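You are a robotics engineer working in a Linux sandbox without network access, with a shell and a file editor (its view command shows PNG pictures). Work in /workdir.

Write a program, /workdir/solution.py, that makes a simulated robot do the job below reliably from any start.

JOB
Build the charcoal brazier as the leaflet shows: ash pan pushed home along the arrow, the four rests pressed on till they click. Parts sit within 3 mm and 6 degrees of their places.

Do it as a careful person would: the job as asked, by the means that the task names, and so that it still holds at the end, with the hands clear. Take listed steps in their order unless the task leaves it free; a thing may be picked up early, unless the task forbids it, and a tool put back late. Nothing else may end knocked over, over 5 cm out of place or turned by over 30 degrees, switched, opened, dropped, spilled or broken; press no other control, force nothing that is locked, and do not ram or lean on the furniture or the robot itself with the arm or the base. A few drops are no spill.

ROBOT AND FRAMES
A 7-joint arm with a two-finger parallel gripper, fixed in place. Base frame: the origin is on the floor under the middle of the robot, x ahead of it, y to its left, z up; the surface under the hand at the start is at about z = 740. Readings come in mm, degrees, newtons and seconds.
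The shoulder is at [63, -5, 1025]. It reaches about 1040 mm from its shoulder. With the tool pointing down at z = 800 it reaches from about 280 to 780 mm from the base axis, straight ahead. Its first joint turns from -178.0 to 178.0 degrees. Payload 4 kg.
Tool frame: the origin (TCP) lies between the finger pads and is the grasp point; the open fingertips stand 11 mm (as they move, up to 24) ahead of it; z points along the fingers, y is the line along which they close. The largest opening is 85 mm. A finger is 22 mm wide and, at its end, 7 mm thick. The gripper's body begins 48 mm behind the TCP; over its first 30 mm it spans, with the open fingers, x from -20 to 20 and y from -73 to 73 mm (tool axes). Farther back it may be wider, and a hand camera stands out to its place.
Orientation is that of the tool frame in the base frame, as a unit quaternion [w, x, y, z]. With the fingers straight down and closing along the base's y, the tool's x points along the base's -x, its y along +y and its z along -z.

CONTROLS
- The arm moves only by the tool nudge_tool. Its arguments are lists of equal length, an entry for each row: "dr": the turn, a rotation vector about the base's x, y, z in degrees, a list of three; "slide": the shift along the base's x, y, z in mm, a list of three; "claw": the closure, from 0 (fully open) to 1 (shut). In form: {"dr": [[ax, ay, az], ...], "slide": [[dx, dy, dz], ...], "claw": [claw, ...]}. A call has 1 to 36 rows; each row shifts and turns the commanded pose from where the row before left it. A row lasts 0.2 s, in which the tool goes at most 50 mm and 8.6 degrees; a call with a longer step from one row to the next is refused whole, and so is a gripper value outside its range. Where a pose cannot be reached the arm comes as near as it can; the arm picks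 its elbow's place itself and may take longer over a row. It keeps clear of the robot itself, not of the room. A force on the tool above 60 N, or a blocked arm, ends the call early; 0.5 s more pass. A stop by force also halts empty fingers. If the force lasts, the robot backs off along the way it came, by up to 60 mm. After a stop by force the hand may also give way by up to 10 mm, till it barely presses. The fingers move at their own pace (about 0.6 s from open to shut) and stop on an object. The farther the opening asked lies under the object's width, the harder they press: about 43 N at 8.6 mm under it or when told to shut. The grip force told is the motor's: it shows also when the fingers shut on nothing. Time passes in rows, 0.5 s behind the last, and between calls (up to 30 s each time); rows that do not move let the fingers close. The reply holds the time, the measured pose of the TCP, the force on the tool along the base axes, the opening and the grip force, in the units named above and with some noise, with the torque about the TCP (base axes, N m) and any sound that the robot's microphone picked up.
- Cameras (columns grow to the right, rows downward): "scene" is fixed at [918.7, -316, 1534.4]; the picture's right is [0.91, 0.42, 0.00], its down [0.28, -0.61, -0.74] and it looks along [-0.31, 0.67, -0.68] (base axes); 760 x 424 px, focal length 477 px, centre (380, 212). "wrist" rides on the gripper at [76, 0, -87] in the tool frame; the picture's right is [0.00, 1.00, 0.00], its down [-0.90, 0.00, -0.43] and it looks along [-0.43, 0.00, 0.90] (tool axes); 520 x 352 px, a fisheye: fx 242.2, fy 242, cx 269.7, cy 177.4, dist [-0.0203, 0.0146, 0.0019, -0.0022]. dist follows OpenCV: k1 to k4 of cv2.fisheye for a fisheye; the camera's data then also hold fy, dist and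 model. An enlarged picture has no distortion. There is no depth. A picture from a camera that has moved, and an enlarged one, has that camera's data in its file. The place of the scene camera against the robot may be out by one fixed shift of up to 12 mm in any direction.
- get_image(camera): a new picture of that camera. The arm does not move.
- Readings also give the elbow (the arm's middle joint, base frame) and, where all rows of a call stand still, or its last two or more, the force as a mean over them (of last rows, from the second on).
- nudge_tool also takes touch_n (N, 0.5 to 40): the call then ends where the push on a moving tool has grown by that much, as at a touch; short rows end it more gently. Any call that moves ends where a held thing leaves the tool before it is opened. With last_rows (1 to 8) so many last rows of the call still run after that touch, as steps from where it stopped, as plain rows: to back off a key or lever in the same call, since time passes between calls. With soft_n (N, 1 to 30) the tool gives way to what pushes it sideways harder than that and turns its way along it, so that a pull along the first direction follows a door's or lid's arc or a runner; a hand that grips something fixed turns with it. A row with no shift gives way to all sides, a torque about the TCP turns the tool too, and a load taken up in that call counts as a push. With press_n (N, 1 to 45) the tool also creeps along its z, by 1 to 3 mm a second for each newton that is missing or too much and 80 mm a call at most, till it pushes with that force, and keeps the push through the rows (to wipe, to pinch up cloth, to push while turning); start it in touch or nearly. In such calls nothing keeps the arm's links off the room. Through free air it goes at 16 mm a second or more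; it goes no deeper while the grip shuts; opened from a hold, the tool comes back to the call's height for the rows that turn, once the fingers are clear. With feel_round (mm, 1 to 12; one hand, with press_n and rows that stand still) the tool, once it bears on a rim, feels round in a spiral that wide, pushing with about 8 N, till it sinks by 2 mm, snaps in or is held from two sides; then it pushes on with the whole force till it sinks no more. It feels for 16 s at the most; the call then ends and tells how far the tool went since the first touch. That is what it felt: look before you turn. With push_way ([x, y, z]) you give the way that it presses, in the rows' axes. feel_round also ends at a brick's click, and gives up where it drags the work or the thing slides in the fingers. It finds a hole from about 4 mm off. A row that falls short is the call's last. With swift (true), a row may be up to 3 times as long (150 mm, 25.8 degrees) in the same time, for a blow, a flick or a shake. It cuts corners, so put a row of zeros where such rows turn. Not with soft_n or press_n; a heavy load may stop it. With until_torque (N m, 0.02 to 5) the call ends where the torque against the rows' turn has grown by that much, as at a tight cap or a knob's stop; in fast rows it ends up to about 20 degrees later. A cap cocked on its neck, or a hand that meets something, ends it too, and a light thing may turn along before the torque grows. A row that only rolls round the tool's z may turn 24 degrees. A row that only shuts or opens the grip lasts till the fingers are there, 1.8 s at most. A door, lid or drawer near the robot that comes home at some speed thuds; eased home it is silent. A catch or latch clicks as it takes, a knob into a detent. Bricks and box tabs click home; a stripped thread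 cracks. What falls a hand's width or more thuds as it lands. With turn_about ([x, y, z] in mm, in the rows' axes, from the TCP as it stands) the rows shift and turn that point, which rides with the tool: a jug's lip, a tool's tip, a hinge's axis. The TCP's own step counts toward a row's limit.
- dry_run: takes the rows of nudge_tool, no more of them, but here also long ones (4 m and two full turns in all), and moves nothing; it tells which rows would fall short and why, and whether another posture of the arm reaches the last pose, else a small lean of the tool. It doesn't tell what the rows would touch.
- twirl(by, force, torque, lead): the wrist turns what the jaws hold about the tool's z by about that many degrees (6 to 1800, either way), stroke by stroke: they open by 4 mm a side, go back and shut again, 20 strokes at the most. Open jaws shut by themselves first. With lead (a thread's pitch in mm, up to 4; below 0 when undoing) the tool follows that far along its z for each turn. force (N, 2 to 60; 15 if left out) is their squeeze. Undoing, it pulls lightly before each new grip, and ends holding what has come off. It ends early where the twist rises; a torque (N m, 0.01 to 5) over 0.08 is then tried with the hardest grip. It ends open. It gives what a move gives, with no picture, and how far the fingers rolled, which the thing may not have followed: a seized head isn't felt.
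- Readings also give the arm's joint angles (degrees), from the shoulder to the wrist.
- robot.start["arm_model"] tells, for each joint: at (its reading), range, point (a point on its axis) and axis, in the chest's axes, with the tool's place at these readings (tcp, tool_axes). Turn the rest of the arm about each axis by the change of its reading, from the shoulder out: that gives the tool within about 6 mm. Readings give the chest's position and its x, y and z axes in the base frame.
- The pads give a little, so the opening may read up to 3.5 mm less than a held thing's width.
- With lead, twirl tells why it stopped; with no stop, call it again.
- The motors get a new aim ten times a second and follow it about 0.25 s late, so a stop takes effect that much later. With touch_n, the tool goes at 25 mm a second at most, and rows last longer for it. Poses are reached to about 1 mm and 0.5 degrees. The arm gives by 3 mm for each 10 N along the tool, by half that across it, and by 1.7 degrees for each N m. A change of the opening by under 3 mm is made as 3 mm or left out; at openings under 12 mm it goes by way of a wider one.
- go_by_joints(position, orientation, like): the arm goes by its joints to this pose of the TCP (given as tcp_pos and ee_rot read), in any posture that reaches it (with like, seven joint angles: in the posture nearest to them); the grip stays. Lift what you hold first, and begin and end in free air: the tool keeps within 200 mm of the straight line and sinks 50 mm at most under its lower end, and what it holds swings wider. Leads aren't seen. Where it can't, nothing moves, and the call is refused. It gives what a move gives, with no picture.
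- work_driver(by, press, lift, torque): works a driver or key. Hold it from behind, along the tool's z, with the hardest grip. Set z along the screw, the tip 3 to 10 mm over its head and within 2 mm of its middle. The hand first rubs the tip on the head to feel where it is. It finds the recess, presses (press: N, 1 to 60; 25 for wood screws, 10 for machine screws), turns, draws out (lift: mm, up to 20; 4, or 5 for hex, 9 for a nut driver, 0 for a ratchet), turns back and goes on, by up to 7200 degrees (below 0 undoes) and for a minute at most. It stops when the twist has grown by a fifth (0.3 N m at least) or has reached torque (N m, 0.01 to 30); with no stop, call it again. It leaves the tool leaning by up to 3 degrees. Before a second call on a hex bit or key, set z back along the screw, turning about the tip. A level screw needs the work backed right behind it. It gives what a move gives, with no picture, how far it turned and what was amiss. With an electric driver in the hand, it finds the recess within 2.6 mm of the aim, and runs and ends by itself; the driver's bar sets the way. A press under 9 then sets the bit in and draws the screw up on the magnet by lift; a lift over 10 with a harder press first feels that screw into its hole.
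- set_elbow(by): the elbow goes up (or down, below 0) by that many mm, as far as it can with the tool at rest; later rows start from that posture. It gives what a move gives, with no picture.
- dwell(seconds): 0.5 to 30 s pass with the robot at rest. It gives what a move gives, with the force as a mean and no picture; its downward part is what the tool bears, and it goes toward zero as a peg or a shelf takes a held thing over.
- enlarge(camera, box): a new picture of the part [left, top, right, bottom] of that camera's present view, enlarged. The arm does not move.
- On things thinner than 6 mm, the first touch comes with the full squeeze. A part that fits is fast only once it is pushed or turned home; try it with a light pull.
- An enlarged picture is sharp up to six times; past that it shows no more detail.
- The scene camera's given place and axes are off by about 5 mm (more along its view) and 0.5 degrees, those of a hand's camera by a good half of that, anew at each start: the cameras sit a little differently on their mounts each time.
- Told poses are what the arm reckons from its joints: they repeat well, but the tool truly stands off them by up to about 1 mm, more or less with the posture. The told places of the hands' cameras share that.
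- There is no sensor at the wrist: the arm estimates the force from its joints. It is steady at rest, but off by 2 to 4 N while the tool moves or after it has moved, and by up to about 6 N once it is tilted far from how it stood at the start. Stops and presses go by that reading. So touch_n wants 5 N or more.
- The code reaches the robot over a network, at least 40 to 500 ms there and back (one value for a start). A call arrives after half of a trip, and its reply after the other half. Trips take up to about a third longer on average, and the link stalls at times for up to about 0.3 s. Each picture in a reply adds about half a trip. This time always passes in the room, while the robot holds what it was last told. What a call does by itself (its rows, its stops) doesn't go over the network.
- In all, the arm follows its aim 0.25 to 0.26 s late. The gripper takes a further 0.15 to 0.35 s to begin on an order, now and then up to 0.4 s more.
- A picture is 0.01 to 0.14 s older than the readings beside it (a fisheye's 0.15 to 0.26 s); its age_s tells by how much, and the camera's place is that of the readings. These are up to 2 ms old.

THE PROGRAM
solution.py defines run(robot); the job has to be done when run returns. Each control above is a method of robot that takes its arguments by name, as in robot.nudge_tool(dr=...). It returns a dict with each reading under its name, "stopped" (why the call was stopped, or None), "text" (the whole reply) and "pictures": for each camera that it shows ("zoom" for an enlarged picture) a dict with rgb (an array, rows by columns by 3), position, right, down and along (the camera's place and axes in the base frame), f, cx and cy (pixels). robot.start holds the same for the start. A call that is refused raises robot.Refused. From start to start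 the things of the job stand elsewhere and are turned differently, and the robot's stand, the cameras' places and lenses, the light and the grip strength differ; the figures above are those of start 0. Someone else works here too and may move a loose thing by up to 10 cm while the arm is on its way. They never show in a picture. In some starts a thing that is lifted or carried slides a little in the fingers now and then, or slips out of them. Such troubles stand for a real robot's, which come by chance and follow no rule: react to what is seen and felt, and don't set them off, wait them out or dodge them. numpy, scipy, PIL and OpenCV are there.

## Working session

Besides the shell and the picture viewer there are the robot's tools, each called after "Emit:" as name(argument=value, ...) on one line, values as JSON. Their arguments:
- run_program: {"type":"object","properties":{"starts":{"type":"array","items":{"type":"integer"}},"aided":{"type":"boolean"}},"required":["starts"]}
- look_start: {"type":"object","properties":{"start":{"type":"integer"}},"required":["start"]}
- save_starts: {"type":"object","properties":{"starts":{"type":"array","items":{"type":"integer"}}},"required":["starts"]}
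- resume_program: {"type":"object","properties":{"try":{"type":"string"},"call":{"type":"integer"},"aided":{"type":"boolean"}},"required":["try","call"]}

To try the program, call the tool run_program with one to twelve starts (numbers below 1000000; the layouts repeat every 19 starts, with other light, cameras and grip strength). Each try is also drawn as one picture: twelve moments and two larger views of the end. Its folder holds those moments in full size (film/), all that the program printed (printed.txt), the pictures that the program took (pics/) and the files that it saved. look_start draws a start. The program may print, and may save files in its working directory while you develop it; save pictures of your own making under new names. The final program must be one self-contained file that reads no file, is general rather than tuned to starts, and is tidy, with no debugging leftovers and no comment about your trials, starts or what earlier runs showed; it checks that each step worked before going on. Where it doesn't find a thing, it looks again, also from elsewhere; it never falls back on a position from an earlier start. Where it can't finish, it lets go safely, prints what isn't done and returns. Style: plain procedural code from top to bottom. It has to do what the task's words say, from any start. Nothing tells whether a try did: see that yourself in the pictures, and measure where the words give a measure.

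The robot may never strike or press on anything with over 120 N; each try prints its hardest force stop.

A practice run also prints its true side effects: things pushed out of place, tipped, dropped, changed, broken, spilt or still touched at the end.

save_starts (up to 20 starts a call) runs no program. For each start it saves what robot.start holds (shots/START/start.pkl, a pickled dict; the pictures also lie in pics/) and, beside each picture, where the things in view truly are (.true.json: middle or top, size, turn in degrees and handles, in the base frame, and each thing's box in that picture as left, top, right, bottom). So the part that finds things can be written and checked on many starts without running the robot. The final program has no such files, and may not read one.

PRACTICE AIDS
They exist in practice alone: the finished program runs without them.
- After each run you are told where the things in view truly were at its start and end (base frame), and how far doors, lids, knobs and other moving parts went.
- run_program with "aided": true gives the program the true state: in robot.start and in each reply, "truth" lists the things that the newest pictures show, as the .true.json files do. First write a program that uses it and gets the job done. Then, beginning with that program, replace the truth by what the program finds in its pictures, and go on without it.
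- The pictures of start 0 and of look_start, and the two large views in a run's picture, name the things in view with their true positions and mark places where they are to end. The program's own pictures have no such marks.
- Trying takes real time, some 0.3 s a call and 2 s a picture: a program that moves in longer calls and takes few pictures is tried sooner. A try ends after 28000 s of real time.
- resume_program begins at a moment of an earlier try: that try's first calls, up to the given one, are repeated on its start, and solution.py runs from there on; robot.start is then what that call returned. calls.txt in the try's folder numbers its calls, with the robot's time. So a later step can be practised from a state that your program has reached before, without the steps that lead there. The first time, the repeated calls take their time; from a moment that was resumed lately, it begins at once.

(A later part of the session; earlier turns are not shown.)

```bash
cd /workdir; cat dev/p3*.py dev/p4*.py
```

```text
# ---------------------------------------------------------------- pictures

def mount_of(shot, tool):
    """The camera's pose in the tool's axes, as it is told."""
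    u, _, v = np.linalg.svd(np.column_stack([shot["right"], shot["down"], shot["along"]]))
    return inv(tool) @ from_axes(shot["position"], *(u @ v).T)


def fisheye(points, tool):
    """Where points lie in the hand camera's own picture."""
    q = put(inv(tool @ S.mount), points)
    r = np.hypot(q[:, 0], q[:, 1]) + 1e-9
    a = np.minimum(np.arctan2(r, q[:, 2]), 1.5)
    a = a * np.polyval([*S.lens["dist"][::-1], 1], a * a)
    return q[:, :2] * (a / r)[:, None] * (S.lens["f"], S.lens["fy"]) + (S.lens["cx"], S.lens["cy"])


def picture(points):
    """An enlarged picture of the hand camera that takes in the points as far as it can."""
    note(S.robot.dwell(seconds=0.5))
    uv = fisheye(points, S.tool)
    first = np.array([60, 0])
    last = np.array(S.lens["rgb"].shape[1::-1]) - first
    low = np.clip(np.minimum(uv.min(0) - 8, uv.mean(0) - 100), first, last - 200)
    high = np.clip(uv.max(0) + 8, low + 200, last)
    return view_of(S.robot.enlarge(camera="wrist", box=[int(v) for v in (*low, *high)])["pictures"]["zoom"])


def view_of(shot):
    rgb = shot["rgb"].astype(np.float32)
    view = SimpleNamespace(tool=S.tool, f=shot["f"], centre=np.array([shot["cx"], shot["cy"]]),
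                           size=np.array(rgb.shape[1::-1]), hand=finger_shape(round(S.gap)),
                           tone=cv2.GaussianBlur(16 * np.sqrt(rgb + 4), (0, 0), 0.6), colours=colours(rgb))
    covered = np.zeros(rgb.shape[:2], np.uint8)
    for corners in view.hand.hulls:
        uv, depth = project(view, put(S.tool, corners))
        cv2.fillConvexPoly(covered, cv2.convexHull(uv[depth > 1].astype(np.int32)), 1)
    view.free = 1 - cv2.dilate(covered, np.ones((9, 9))).astype(np.float32)
    return view


def colours(rgb):
    """How well each pixel fits each colour, from -1 to 1. Brightness is judged against the table's wood."""
    r, g, b = np.moveaxis(cv2.GaussianBlur(rgb, (0, 0), 0.7), 2, 0)
    warmth, hue = (r - b) / (r + 20), (g - b) / np.maximum(r - b, 10)
    wooden = ramp(warmth, 0.28, 0.4) * ramp(hue, 0.15, 0.3)
    table = wooden > 0.9
    light = (r + g) / (np.median((r + g)[table]) if table.sum() > 2000 else 380)
    fits = {"wood": wooden * ramp(light, 0.5, 0.75), "dark": ramp(light, 0.7, 0.5),
            "pale": ramp(warmth, 0.25, 0.12) * ramp(light, 0.55, 0.75),
            "red": ramp(warmth, 0.3, 0.42) * ramp(hue, 0.36, 0.22),
            "yellow": 0.5 + ramp(warmth, 0.15, 0.35) * (ramp(hue, 0.25, 0.85) - 0.5)}
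    return {name: (2 * share - 1).astype(np.float32) for name, share in fits.items()}


def camera(view):
    return view.tool @ S.mount


def project(view, points):
    q = put(inv(camera(view)), points)
    return q[..., :2] / np.maximum(q[..., 2:], 1) * view.f + view.centre, q[..., 2]


def sample(image, uv):
    uv = uv.astype(np.float32)
    return cv2.remap(image, uv[..., 0], uv[..., 1], cv2.INTER_LINEAR)


# ---------------------------------------------------------------- finding a thing on the table

def top_view(views, centre, half):
    """A part of the table as seen from straight above.

    Its layer(z, what) maps, at the height z, a colour or the strength of edges that run at some angle.
    """
    low, high = np.subtract(centre, half), np.add(centre, half)
    x, y = np.meshgrid(np.arange(low[0], high[0], GRID), np.arange(low[1], high[1], GRID))

    @lru_cache(None)
    def level(z):
        points = np.dstack([x, y, 0 * x + TABLE + z])
        sums, total = 0, 1e-6
        for view in views:
            uv, depth = project(view, points)
            eye = camera(view)[:3, 3]
            seen = cv2.erode(sample(view.free, uv) * (depth > 1), np.ones((3, 3))) > 0.99
            weight = (seen * ((eye[2] - TABLE) ** 2 / ((points - eye) ** 2).sum(2)) ** 3).astype(np.float32)
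            tone = sample(cv2.GaussianBlur(view.tone, (0, 0), 0.3 * GRID * view.f / (eye[2] - TABLE)), uv)
            gx, gy = cv2.Sobel(tone, -1, 1, 0, ksize=1), cv2.Sobel(tone, -1, 0, 1, ksize=1)
            xx, yy, xy = (cv2.GaussianBlur((a * b).sum(2), (0, 0), 0.6) for a, b in ((gx, gx), (gy, gy), (gx, gy)))
            layers = [(yy - xx) / (xx + yy + 900), -2 * xy / (xx + yy + 900)]
            sums = sums + weight * np.array(layers + [sample(image, uv) for image in view.colours.values()])
            total = total + weight
        return dict(zip(["cos", "sin", *views[0].colours], sums / (total + 0.003)))

    @lru_cache(None)
    def layer(z, what):
        if isinstance(what, str):
            return level(z)[what]
        cos, sin = heading(2 * what)[:2].astype(np.float32)
        return level(z)["cos"] * cos + level(z)["sin"] * sin

    return SimpleNamespace(layer=layer, low=low, size=x.shape)


def search(kind, m, top):
    """The poses on the table at which a shape matches a top view, the best first, each with its score."""
    level = (abs(m.ways[:, 2]) < 0.1) & (m.radii == 0) & ~hidden(m.points, np.array([0, 0, 500]), m.solids)
    keep = np.flatnonzero(level)[::max(1, level.sum() // 110)]
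    marks = [(p, bearing(way), 1 / len(keep)) for p, way in zip(m.points[keep], m.ways[keep])]
    marks += [(p, colour, weight / len(points)) for colour, weight, points in m.paints for p in points]
    radius = max(np.hypot(*p[:2]) for p, _, _ in marks)
    pad = int(radius / GRID) + 2
    rows, columns = top.size
    best = np.full((rows - 2 * pad, columns - 2 * pad), -9, np.float32)
    yaws = np.zeros_like(best)
    for yaw in np.linspace(0, PERIOD[kind], int(np.radians(PERIOD[kind]) * radius / 9) + 1, endpoint=False):
        score = np.zeros_like(best)
        cells = pad + np.rint(put(flat(0, 0, 0, yaw), [p for p, _, _ in marks]) / GRID).astype(int)
        for (p, what, weight), (u, v, _) in zip(marks, cells):
            image = top.layer(6 * round(p[2] / 6), what if isinstance(what, str) else 15 * round((what + yaw) / 15) % 180)
            cv2.scaleAdd(image[v:v + len(best), u:u + best.shape[1]], weight, score, score)
        yaws[score > best] = yaw
        best = np.maximum(best, score)
    peaks = np.argwhere(best == cv2.dilate(best, np.ones((9, 9))))
    peaks = sorted(peaks, key=lambda cell: -best[tuple(cell)])[:30]
    return [(float(best[v, u]), flat(*(top.low + GRID * (pad + np.array([u, v]))), TABLE, yaws[v, u])) for v, u in peaks]


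# ---------------------------------------------------------------- fitting a shape's edges to pictures

def edge_profiles(m, T, view, blinds, width):
    """For each visible edge point: its place, how its picture shifts as it moves, and the edges across it."""
    eye = camera(view)[:3, 3]
    ways = m.ways @ T[:3, :3].T
    points = put(T, m.points)
    points += m.radii[:, None] * unit(np.cross(ways, points - eye))
    uv, depth = project(view, points)
    keep = (depth > 15) & (uv > 4).all(1) & (uv < view.size - 5).all(1)
    keep &= np.linalg.norm(np.cross(ways, unit(points - eye)), axis=1) > 0.15
    for other, B in [(m, T), (view.hand, view.tool), *blinds]:
        keep[keep] = ~hidden(put(inv(B), points[keep]), put(inv(B), eye), other.solids)
    points, ways, uv = points[keep], ways[keep], uv[keep]
    offsets = np.arange(-width - 1, width + 1.1, 0.5)
    if not keep.any():
        return points, points, np.zeros((0, len(offsets) - 4))
    tangent = unit(project(view, points + 0.1 * ways)[0] - uv)
    normal = tangent[:, ::-1] * (-1, 1)
    pull = np.column_stack([((project(view, points + 0.1 * d)[0] - uv) * normal).sum(1) * 10 for d in np.eye(3)])
    across = uv[:, None] + offsets[:, None] * normal[:, None]
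    tone = sum(cv2.remap(view.tone, *np.moveaxis(across + k * tangent[:, None], 2, 0).astype(np.float32),
                         cv2.INTER_LINEAR, borderMode=cv2.BORDER_REPLICATE) for k in (-1.5, 0, 1.5)) / 3
    return points, pull, np.linalg.norm(tone[:, 3:-1] - tone[:, 1:-3], axis=2)


def levers(points, pull, A):
    """How far edge points shift in their picture for shifts along, and turns about, the axes of A."""
    return np.hstack([pull @ A[:3, :3], np.radians(np.cross(points - A[:3, 3], pull) @ A[:3, :3])])


def best_overlay(J, profiles, spread):
    """The change of pose that lays most edge points on edges, by a narrowing random search."""
    random = np.random.default_rng(0)
    strength = (profiles / (profiles + 15)).astype(np.float32)
    strength -= cv2.blur(strength, (15, 1))
    count, middle = len(J), (profiles.shape[1] - 1) / 2
    mean, cover = np.zeros(len(spread)), np.diag(spread ** 2)
    for blur in (3, 2.5, 2, 1.5, 1, 1, 0.7):
        tries = random.multivariate_normal(mean, cover, 1200)
        cells = np.clip(np.rint(2 * tries @ J.T + middle), 0, 2 * middle).astype(int)
        score = cv2.GaussianBlur(strength, (13, 1), blur)[np.arange(count), cells].mean(1)
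        elite = tries[np.argsort(-score + 0.002 * ((tries / spread) ** 2).sum(1))[:30]]
        mean, cover = elite[:8].mean(0), 1.5 * np.cov(elite.T) + np.diag((0.01 * spread) ** 2)
    return mean


def nearest_edges(profiles):
    """Offset of the sharpest edge near the middle of each profile, and how much it counts."""
    offsets = (np.arange(profiles.shape[1]) - (profiles.shape[1] - 1) / 2) / 2
    a, b, c = profiles[:, :-2], profiles[:, 1:-1], profiles[:, 2:]
    peak = (b > a) & (b >= c) & (b > 3.5)
    k = np.argmax(peak * np.minimum(b, 30) * np.exp(-0.25 * offsets[1:-1] ** 2), axis=1)
    a, b, c, peak = (v[np.arange(len(k)), k] for v in (a, b, c, peak))
    return offsets[k + 1] + peak * 0.25 * (a - c) / np.minimum(a - 2 * b + c, -1e-6), peak * np.minimum(b / 15, 1)


def fit(m, T, views, spread, axes=None, blinds=(), trim=None):
    """The pose near T at which a shape's edges lie on those of the pictures, and the share of them that do.

    spread tells how far the pose may be off along and about the axes of a pose (its own, if none is given).
    With a spread for trim, the camera's place on the hand is corrected too.
    """
    axes = T if axes is None else axes
    spread = np.maximum(np.r_[spread, np.zeros(6) if trim is None else trim], 1e-3)
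    total = np.zeros(12)
    scale = max(view.f / np.linalg.norm(camera(view)[:3, 3] - put(T, m.points.mean(0))) for view in views)
    for width in (int(np.clip(2.5 * scale * spread[:3].max(), 20, 60)), 3, 3, 3):
        seen = [edge_profiles(m, T, view, blinds, width) for view in views]
        J = np.vstack([np.hstack([levers(points, pull, axes), -levers(points, pull, camera(view))])
                       for view, (points, pull, _) in zip(views, seen)])
        profiles = np.vstack([profile for _, _, profile in seen])
        if len(J) < 8:
            return T, 0.0
        if width > 3:
            step = best_overlay(J[::1 + len(J) // 500], profiles[::1 + len(J) // 500], spread)
        else:
            offsets, weights = nearest_edges(profiles)
            step = np.zeros(12)
            for _ in range(5):
                trust = weights / (1 + (offsets - J @ step) ** 2 / 1.5) ** 2 * min(1, 150 / len(J))
                step = np.linalg.solve(J.T @ (J * trust[:, None]) + np.diag(spread ** -2),
                                       J.T @ (trust * offsets) - total / spread ** 2)
        total += step
        T = axes @ pose(step[:3], step[3:6]) @ inv(axes) @ T
        if trim is not None:
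            S.mount = S.mount @ pose(step[6:9], step[9:])
    return T, float(np.mean(weights * (abs(offsets - J @ step) < 1.0)))


# ---------------------------------------------------------------- what the arm can reach, and what is in its way

def polar(T):
    """Azimuth and radius round the arm's base, height, the hand's twist against the azimuth, and its lean."""
    out = T[:3, 3] - SHOULDER
    upright = T @ np.diag([1.0, -1.0, -1.0, 1.0])
    yaw = yaw_of(upright)
    lean = turn_of(flat(0, 0, 0, -yaw) @ upright)
    return np.array([bearing(out), np.hypot(*out[:2]), T[2, 3], wrap(yaw - bearing(out)), *lean[:2]])


def unpolar(v):
    p = SHOULDER + v[1] * heading(v[0])
    return flat(p[0], p[1], v[2], v[0] + v[3]) @ pose(turn=(v[4], v[5], 0)) @ np.diag([1.0, -1.0, -1.0, 1.0])


def wrist_of(T):
    return T[..., :3, 3] - WRIST * T[..., :3, 2] - SHOULDER


def stretch(T):
    """How far the wrist is from the shoulder at tool poses; infinite where the arm can't take a pose."""
    x, y, z = np.moveaxis(wrist_of(T), -1, 0)
    out, span = np.hypot(x, y), np.sqrt(x * x + y * y + z * z)
    pitch = np.arctan2(z, out) - np.arccos(np.clip((span ** 2 + FOREARM ** 2 - UPPER_ARM ** 2) / (2 * span * FOREARM), -1, 1))
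    straight = (x * T[..., 0, 2] + y * T[..., 1, 2]) / out * np.cos(pitch) + T[..., 2, 2] * np.sin(pitch)
    off_base = np.linalg.norm(T[..., :2, 3] - SHOULDER[:2], axis=-1)
    return np.where((258 < span) & (span < REACH) & (out > 180) & (off_base > 225) & (straight > -0.4), span, np.inf)


def strain(tools):
    """How awkward rows of tool poses are; infinite if one is out of reach or twists the wrist too far."""
    tools = np.asarray(tools)
    twist = abs(wrap(bearing(tools[..., :3, 1]) + 90 - bearing(wrist_of(tools)))).max(-1)
    return np.maximum(0, stretch(tools).max(-1) - 680) / 20 + np.where(twist < 155, (twist / 130) ** 4, np.inf)


def others(*left_out):
    return [t for t in S.things if t is not S.held and t not in left_out]


def in_the_way(m, poses, things, margin):
    """The things that a shape comes too near at any of the poses."""
    return [t for t in things if any(touching(m, T, SHAPES[t.kind], t.pose, margin) for T in poses)]


def burden():
    """The hand and what it holds, as shapes with their poses in the tool's axes."""
    return [(hand_shape(round(S.gap)), np.eye(4))] + ([(SHAPES[S.held.kind], S.grip)] if S.held else [])


def headroom():
    """The height at which things are carried over all else but the leaflet."""
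    return max([put(t.pose, SHAPES[t.kind].bounds)[:, 2].max() for t in others() if t.kind != "leaflet"] + [TABLE + 126]) + 20


def overhead(T):
    lowest = min(put(T @ G, m.skin)[:, 2].min() for m, G in burden())
    return raised(T, max(0, headroom() - lowest))


def tucked(T):
    """The nearest pose, further in or out, that is within reach and clear of the leaflet."""
    outward = heading(bearing(T[:3, 3] - SHOULDER))
    tall = [t for t in S.things if t.kind == "leaflet"]
    for d in sorted(range(-400, 150, 8), key=abs):
        U = shifted(T, d * outward)
        if stretch(U) < np.inf and not any(in_the_way(m, [U @ G], tall, 12) for m, G in burden()):
            return U
    return T


# ---------------------------------------------------------------- moving the arm

def note(reply):
    w, x, y, z = reply["ee_rot"]
    S.reply = reply
    S.tool = pose(reply["tcp_pos"], Rotation.from_quat([x, y, z, w]).as_rotvec(degrees=True))
    S.gap = reply["finger_gap"]
    if S.held and S.gap < S.width - min(3, S.width / 2):
        thing, S.held, T = S.held, None, S.tool @ S.grip
        if thing.state != "racked":
            thing.pose, thing.state = flat(*T[:2, 3], TABLE, yaw_of(T)), "loose"
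        raise Trouble(f"the {thing.kind} has left the fingers")


def between(A, B, t):
    T = pose(turn=t * turn_of(B @ inv(A))) @ A
    T[:3, 3] = A[:3, 3] + t * (B[:3, 3] - A[:3, 3])
    return T


def follow(path, speed=200.0, **options):
    """Moves the tool through the poses of path, easing in and out. Tells why it was stopped, if it was."""
    path = [S.tool] + list(path)
    steps = [apart(A, B) for A, B in zip(path, path[1:])]
    clock = np.r_[0, np.cumsum([max(d / speed, a / 40, 1e-6) for d, a in steps])] / ROW_TIME
    calls = int(np.ceil(clock[-1] / 29))
    span = clock[-1] / calls
    easing = [0.3, 0.65] if speed > 60 and span > 2 else []
    pace = np.array(easing + [1.0] * int(np.ceil(span - 2 * sum(easing))) + easing[::-1])
    for call in range(calls):
        last, slide, dr = S.tool, [], []
        for t in span * (call + np.cumsum(pace) / pace.sum()):
            k = min(np.searchsorted(clock, t) - 1, len(steps) - 1)
            T = between(path[k], path[k + 1], (t - clock[k]) / (clock[k + 1] - clock[k]))
            d, w = T[:3, 3] - last[:3, 3], turn_of(T @ inv(last))
            share = 1 / max(1, np.linalg.norm(d) / 49, np.linalg.norm(w) / 8.4)
            slide.append((d * share).tolist())
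            dr.append((w * share).tolist())
            last = between(last, T, share)
        note(S.robot.nudge_tool(dr=dr, slide=slide, claw=[S.claw] * len(dr), **options))
        if S.reply["stopped"]:
            break
    return S.reply["stopped"]


def move(path, speed=200.0):
    stopped = follow(path, speed)
    if stopped:
        raise Trouble(f"a move was stopped: {stopped}")


def way_left(T):
    """The shift that brings the held part, or else the TCP, to where it is at a pose of the tool.

    It is given in whole mm, since the arm goes by those.
    """
    point = S.grip[:3, 3] if S.held else np.zeros(3)
    return np.rint(put(T, point) - put(S.tool, point))


def aim(T):
    """Takes out what is left of the way to a pose."""
    if apart(S.tool, T)[1] > 0.7:
        move([T], 60)
    if way_left(T).any():
        move([shifted(S.tool, way_left(T))], 60)
    if np.linalg.norm(way_left(T)) > 3 or apart(S.tool, T)[1] > 2:
        raise Trouble("a pose was not reached")


def rise():
    """Goes straight up till the hand and what it holds are above the things on the table."""
    height = overhead(S.tool)[2, 3] - S.tool[2, 3]
    if height > 3:
        move([tucked(raised(S.tool, h)) for h in np.linspace(0, height, int(height / 25) + 2)[1:]], 150)


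def travel(goal):
    """Takes the hand up, round the arm's base and down to a pose."""
    rise()
    top = overhead(goal)
    a, b = polar(S.tool), polar(top)
    wrist = S.reply["joint angles"][6]
    a[3] = wrist + wrap(a[3] - wrist)
    count = int(abs((b - a) / (5, 40, 40, 10, 10, 10)).max()) + 2
    move([tucked(overhead(unpolar(a + (b - a) * t))) for t in np.linspace(0, 1, count)[1:]], 230)
    height = top[2, 3] - goal[2, 3]
    if height > 3 or apart(S.tool, goal)[0] > 6:
        move([tucked(raised(goal, h)) for h in np.linspace(height, 0, int(height / 25) + 2)[1:-1]] + [goal], 120)


def feel(goal, force=13.0, speed=25.0):
    """Shifts straight to a pose unless something is met, and tells how far short of it the tool has ended."""
    way = way_left(goal)
    end = shifted(S.tool, way)
    follow([end], speed, touch_n=force)
    return float((end[:3, 3] - S.tool[:3, 3]) @ unit(way))


def jaws(gap):
    S.claw = float(np.clip(1 - gap / 85, 0, 1))
    note(S.robot.nudge_tool(dr=[[0, 0, 0]], slide=[[0, 0, 0]], claw=[S.claw]))
```

```bash
cd /workdir; cat dev/p5*.py dev/p6*.py
```

```text
# ---------------------------------------------------------------- knowing where the things are
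# A thing is "fixed", "racked" (a panel in the rack), "loose" on the table, "astray" on the brazier, or "built".

def add_thing(kind, T, state):
    S.things.append(Thing(kind=kind, pose=T, state=state, site=None, stuck=False))
    return S.things[-1]


def blinds(*left_out):
    held = [(SHAPES[S.held.kind], S.tool @ S.grip)] if S.held else []
    return held + [(SHAPES[t.kind], t.pose) for t in others(*left_out)]


def built():
    return [t for t in S.things if t.state == "built"]


def brazier():
    """The frame and all that is built on it, as one shape."""
    m = shape()
    add_shape(m, SHAPES["frame"], np.eye(4))
    for part in built():
        add_shape(m, SHAPES[part.kind], part.site)
    m.paints = [] if len(built()) > 4 else SHAPES["frame"].paints
    return m


def share_in_view(points, tool, covers):
    """The share of the points that the camera sees from a tool pose, past some shapes."""
    uv, eye = fisheye(points, tool), put(tool, S.mount[:3, 3])
    seen = (uv > (60, 0)).all(1) & (uv < np.array(S.lens["rgb"].shape[1::-1]) - (60, 0)).all(1)
    for m, T in [(finger_shape(round(S.gap)), tool), *covers]:
        seen[seen] = ~hidden(put(inv(T), points[seen]), put(inv(T), eye), m.solids)
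    return seen.mean()


def look_from_above(p, radius, height, twist=None):
    """A picture of the table round p, taken with the fingers to one side of it."""
    az = bearing(p - SHOULDER)
    twist = np.clip(S.reply["joint angles"][6], -110, 110) if twist is None else twist
    for back in range(0, 700, 20):
        T = pose(turn=-np.degrees(np.arctan2(back, height)) * heading(az + 90)) @ tool_at((0, 0, 0), az + twist, 10)
        T = shifted(T, (*p[:2], TABLE + height) - back * heading(az) - put(T, S.mount[:3, 3]))
        if stretch(T) < REACH - 10:
            break
    travel(tucked(overhead(T if back < 680 else tool_at((*p[:2], TABLE + height - 100), az + twist, 10))))
    return picture(np.vstack([circle((*p[:2], z), radius) for z in (TABLE, TABLE + 60)]))


def survey(twist, shift=0):
    """Pictures of all of the table that the arm can reach."""
    azimuths = sorted(np.arange(-48, 81, 32) + shift, reverse=bool(polar(S.tool)[0] > 16))
    return [look_from_above(SHOULDER + 590 * heading(az), 380, 500, twist) for az in azimuths]


def find(kind, views, top, known, m=None, guess=None):
    """The pose at which a kind of thing shows best in a top view, apart from the known things; None if it doesn't show."""
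    m = m or SHAPES[kind]
    covers = [(SHAPES[t.kind], t.pose) for t in known]
    results = []
    for score, T in search(kind, m, top):
        if len(results) >= 4 or score < LEAST_SCORE[kind] or (results and score < results[0][1] - 0.3):
            break
        foot = put(T, [(0, 0, -1), (0, 0, 2000)])
        if not any(hidden(put(inv(B), foot[:1]), put(inv(B), foot[1]), other.solids)[0] for other, B in covers):
            for start in (T, guess) if guess is not None and np.linalg.norm((T - guess)[:2, 3]) < 8 else (T,):
                T, share = fit(m, start, views, (2.5, 2.5, 0, 0, 0, 3 * bool(PERIOD[kind])), blinds=covers)
                results.append((score + 2 * share, score, share, T))
    _, _, share, T = max(results, key=lambda result: result[0], default=(0, 0, 0, None))
    return T if share > LEAST_SHARE[kind] else None


def calibrate(frame_pose):
    """Finds how the camera really sits on the hand, from three looks at the frame. Gives the frame's pose."""
    side = np.sign(S.reply["joint angles"][6]) or 1
    views = [look_from_above(frame_pose[:3, 3], 140, height, twist * side)
             for twist, height in ((115, 300), (0, 350), (-115, 300))]
    T = find("frame", views, top_view(views, frame_pose[:2, 3], 270), [])
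    if T is None:
        raise Trouble("the frame is not where it was seen")
    S.mount = mount_of(S.lens, S.home)
    T, _ = fit(SHAPES["frame"], T, views, (3, 3, 0, 0, 0, 2), trim=(3.5, 3.5, 3.5, 0.3, 0.3, 0.3))
    T, share = fit(SHAPES["frame"], T, views, (1, 1, 0, 0, 0, 0.5), trim=(1, 1, 1, 0.2, 0.2, 0.2))
    if share < 0.55:
        raise Trouble("the looks at the frame don't agree")
    return T


def add_rack(T, views):
    """Adds the rack and its four panels, of which the reddest is the front."""
    S.rack = add_thing("rack", T, "fixed")
    redness = []
    for slot in SLOTS:
        points = put(T @ slot, box(range(-60, 61, 10), (0,), (70, 82)))
        redness.append(sum(sample(view.colours["red"] + 1, project(view, points[None])[0]).sum() for view in views))
    for k, slot in enumerate(SLOTS):
        add_thing("front" if k == np.argmax(redness) else "wall", T @ slot, "racked").site = slot


def take_stock():
    """Looks over the table till the frame and all the other things are found."""
    side = np.sign(S.reply["joint angles"][6]) or 1
    missing = ["bowl", "griddle", "pan", "rack", "grate", "rest", "rest", "rest", "rest", "leaflet"]
    for twist, shift in ((90 * side, 0), (-90 * side, 16), (0, -16)):
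        views = survey(twist, shift)
        if not S.frame:
            T = find("frame", views, top_view(views, *WHOLE_TABLE), [])
            try:
                S.frame = T is not None and add_thing("frame", calibrate(T), "loose")
            except Trouble:
                continue
        top = top_view(views, *WHOLE_TABLE)
        for kind in missing[:] if S.frame else []:
            T = find(kind, views, top, S.things, rack_shape(True) if kind == "rack" else None)
            if T is not None:
                missing.remove(kind)
                add_rack(T, views) if kind == "rack" else add_thing(kind, T, "fixed" if kind == "leaflet" else "loose")
        if S.frame and set(missing) <= {"leaflet"}:
            S.table = ConvexHull(np.vstack([footprint(t.kind, t.pose) for t in S.things])).equations
            return
    raise Trouble("not found: " + ", ".join(missing if S.frame else ["frame"]))


def footprint(kind, T):
    skin = SHAPES[kind].skin
    return put(T, skin[skin[:, 2] < 1])[:, :2]


def set_pose(thing, T):
    """Notes a thing's pose; the parts on the frame and the panels in the rack go with it."""
    thing.pose = T
    for t in S.things:
        if (thing is S.frame and t.state == "built") or (thing is S.rack and t.state == "racked"):
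            t.pose = T @ t.site


def whole(thing):
    """A thing's shape, and the things that it is made of."""
    return (brazier(), [thing, *built()]) if thing is S.frame else (SHAPES[thing.kind], [thing])


def confirm(thing, view):
    """Corrects a thing's pose by a picture. Tells whether it is still about there."""
    thing = S.rack if thing.state == "racked" else thing
    m, members = whole(thing)
    spread = (3, 3, 3, 3, 3, 3) if thing.state == "astray" else (3, 3, 0, 0, 0, 2 * bool(PERIOD[thing.kind]))
    T, share = fit(m, thing.pose, [view], spread, blinds=blinds(*members))
    if share > LEAST_SHARE[thing.kind] + 0.1:
        set_pose(thing, T)
    return share > LEAST_SHARE[thing.kind] + 0.1


def spot(thing, views, area):
    """Searches pictures for a thing on the table. Tells whether it was found."""
    m, members = whole(thing)
    T = find(thing.kind, views, top_view(views, *area), others(*members), m, thing.pose)
    if T is not None:
        period = PERIOD[thing.kind] or 1e-6
        set_pose(thing, flat(*T[:3, 3], yaw_of(thing.pose) + wrap(yaw_of(T) - yaw_of(thing.pose), period)))
    return T is not None


def surroundings(thing, radius):
    return thing.pose[:2, 3], radius + 40 + np.linalg.norm(SHAPES[thing.kind].bounds[:, :2], axis=1).max()


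def seek(thing):
    """Looks for a thing that is not where it was: near there from two sides, then all over the table."""
    for twist in (None, -100 * (np.sign(S.reply["joint angles"][6]) or 1)):
        if spot(thing, [look_from_above(thing.pose[:3, 3], 240, 420, twist)], surroundings(thing, 170)):
            return
    if not spot(thing, survey(90, 8), WHOLE_TABLE):
        raise Trouble(f"the {thing.kind} is not to be found")


def review(p, *needed):
    """Looks at the table round p, and brings what is known of the loose things there up to date."""
    view = look_from_above(p, 230, 380)
    lost = []
    for t in others():
        if t.state == "loose" and np.linalg.norm((t.pose[:3, 3] - p)[:2]) < 260:
            shown = share_in_view(put(t.pose, SHAPES[t.kind].points[::5]), S.tool, blinds(*whole(t)[1]))
            if (shown > 0.75 or t in needed) and not confirm(t, view):
                lost.append(t)
    for t in lost:
        if not spot(t, [view], surroundings(t, 130)):
            seek(t)


# ---------------------------------------------------------------- choosing grips and places

def way_to(kind, site, frame):
    """The poses through which a part comes to a site on the frame, from the last back to the first."""
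    way = [frame @ P for P in PAN_WAY[::-1]] if kind == "pan" else [frame @ site]
    return way + [raised(way[-1], h) for h in (30, max(52, TABLE + 150 - way[-1][2, 3]))]


def alike(kind, site):
    """The turns of a site that give the same result."""
    return [site @ flat(0, 0, 0, a) for a in range(0, 360, PERIOD[kind] or 30)]


def best_plan(thing, start, ways, lifting=True):
    """The best grip to take a thing at start and bring it along one of the ways, with the loose things in its way."""
    grips = [grip for grip in GRIPS[thing.kind] if grip.lifts == lifting]
    holds = np.array([grip.pose for grip in grips]).reshape(-1, 1, 4, 4)
    takes = np.array([raised(start, h) for h in (0, 25, 50, 90)]) @ holds
    brings = np.array(ways) @ holds[:, None]
    swing = abs(wrap(bearing(brings[:, :, 0, :3, 1]) - bearing(takes[:, :1, :3, 1])))
    costs = (strain(takes) + [grip.cost for grip in grips])[:, None] + strain(brings) + swing / 400
    near = others(*whole(thing)[1])
    beside = [t for t in near if ways[0][0][2, 3] < TABLE + 1 or not (t is S.frame or t.state in ("built", "astray"))]

    @lru_cache(None)
    def met_taking(g):
        return in_the_way(hand_shape(grips[g].opening), takes[g], near, 3.5)

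    best = SimpleNamespace(cost=np.inf)
    for g, w in zip(*np.unravel_index(np.argsort(costs, axis=None), costs.shape)):
        if costs[g, w] >= best.cost:
            break
        if not all(map(is_light, met_taking(g))) or costs[g, w] + 6 * len(met_taking(g)) >= best.cost:
            continue
        hand = hand_shape(grips[g].opening)
        met = met_taking(g) + in_the_way(hand, brings[g, w], near, 3.5)
        met += in_the_way(SHAPES[thing.kind], ways[w], beside, 7 if lifting else 11)
        blockers = list(dict.fromkeys(met))
        cost = costs[g, w] + 6 * len(blockers)
        if all(map(is_light, blockers)) and cost < best.cost and put(takes[g, 0], hand.skin)[:, 2].min() > TABLE + 2:
            sweep = [(hand, [*takes[g], *brings[g, w]]), (SHAPES[thing.kind], ways[w])]
            best = SimpleNamespace(cost=cost, grip=grips[g], way=ways[w], blockers=blockers, sweep=sweep)
    return best if best.cost < np.inf else None


def is_light(thing):
    return thing.state == "loose" and thing is not S.frame and not thing.stuck


def places_near(thing, turns):
    """Other poses on the table for a thing, the nearest first, each with the length of the move."""
    m, yaw = SHAPES[thing.kind], yaw_of(thing.pose)
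    shifts = [np.zeros(3)] + [d * heading(a) for d in range(25, 400, 25) for a in range(0, 360, 15)]
    moves = [(np.linalg.norm(d) + abs(turn) * m.high[0] / 70, d, turn) for d in shifts for turn in turns]
    for length, d, turn in sorted(moves, key=lambda option: option[0])[1:]:
        T = flat(*(thing.pose[:2, 3] + d[:2]), TABLE, yaw + turn)
        if (footprint(thing.kind, T) @ S.table[:, :2].T + S.table[:, 2]).max() < 5:
            yield length, T


def plan_shift(thing, goal):
    """How to bring a thing to another place on the table: lifted if it can be, else slid."""
    distance, angle = apart(thing.pose, goal)
    slide = [between(goal, thing.pose, t) for t in np.linspace(0, 1, int(distance / 25 + angle / 12) + 2)[:-1]]
    return (best_plan(thing, thing.pose, [[raised(goal, h) for h in (0, 30, 90)]])
            or best_plan(thing, thing.pose, [slide], lifting=False))


def plan_elsewhere(thing, suits):
    """How to bring a thing to the nearest free place that suits."""
    best = None
    for length, T in places_near(thing, (0, 45, -45, 90, -90) if PERIOD[thing.kind] else (0,)):
        if best and length > best.cost:
            break
        if not in_the_way(SHAPES[thing.kind], [T], others(thing), 25) and suits(T):
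            plan = plan_shift(thing, T)
            if plan and (not best or length + 200 * len(plan.blockers) < best.cost):
                best, plan.cost = plan, length + 200 * len(plan.blockers)
    if not best:
        thing.stuck = True
        raise Trouble(f"there is no better place for the {thing.kind}")
    return best


def workable(frame):
    """Whether every part can be put on the frame at this pose, clear of the rack and the leaflet."""
    fixed = [t for t in others() if t.state in ("fixed", "racked")]
    if in_the_way(SHAPES["pan"], [frame @ P for P in PAN_WAY], fixed, 8):
        return False
    if not any(push_fits(push, frame, fixed) for push in PUSHES):
        return False
    for kind, site in STEPS:
        way = way_to(kind, site, frame)
        grips = [grip for grip in GRIPS[kind] if grip.lifts and (grip.pose[1, 2] > 0.1 if kind == "pan" else grip.lean <= 24)]
        tools = np.array(way) @ np.array([grip.pose for grip in grips])[:, None]
        if all(in_the_way(hand_shape(grips[g].opening), tools[g], fixed, 6) for g in np.flatnonzero(strain(tools) < np.inf)):
            return False
    return True


def push_fits(push, frame, things):
    tools = [frame @ flat(0, y, z) @ push for y, z in ((-90, 80), (-90, 18), (-27, 18))]
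    return strain(tools) < np.inf and not in_the_way(hand_shape(0), tools, things, 3.5)


def plan_frame():
    """How to slide the frame to the nearest pose at which it can be built on, with room for error."""
    best, m = None, SHAPES["frame"]
    fixed = [t for t in others() if t.state in ("fixed", "racked")]
    light = [t for t in others() if is_light(t) and t.kind != "pan"]
    for length, T in places_near(S.frame, range(-180, 180, 15)):
        if best and length > best.cost:
            break
        outward = 12 * heading(bearing(T[:3, 3] - SHOULDER))
        if in_the_way(m, [T], fixed, 25) or not all(workable(shifted(T, outward) @ flat(0, 0, 0, a)) for a in (-6, 6)):
            continue
        plan = plan_shift(S.frame, T)
        if plan:
            pan_way = [T @ P for P in PAN_WAY]
            plan.blockers += [t for t in in_the_way(m, [T], light, 35) if t.kind == "rest" and t not in plan.blockers]
            later = in_the_way(SHAPES["pan"], pan_way, light, 10)
            plan.cost = length + sum(90 + 2 * SHAPES[t.kind].high[0] for t in plan.blockers + later)
            plan.sweep.append((SHAPES["pan"], pan_way))
            best = plan if not best or plan.cost < best.cost else best
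    if not best:
        raise Trouble("there is no place where the frame can be built on")
    return best
```

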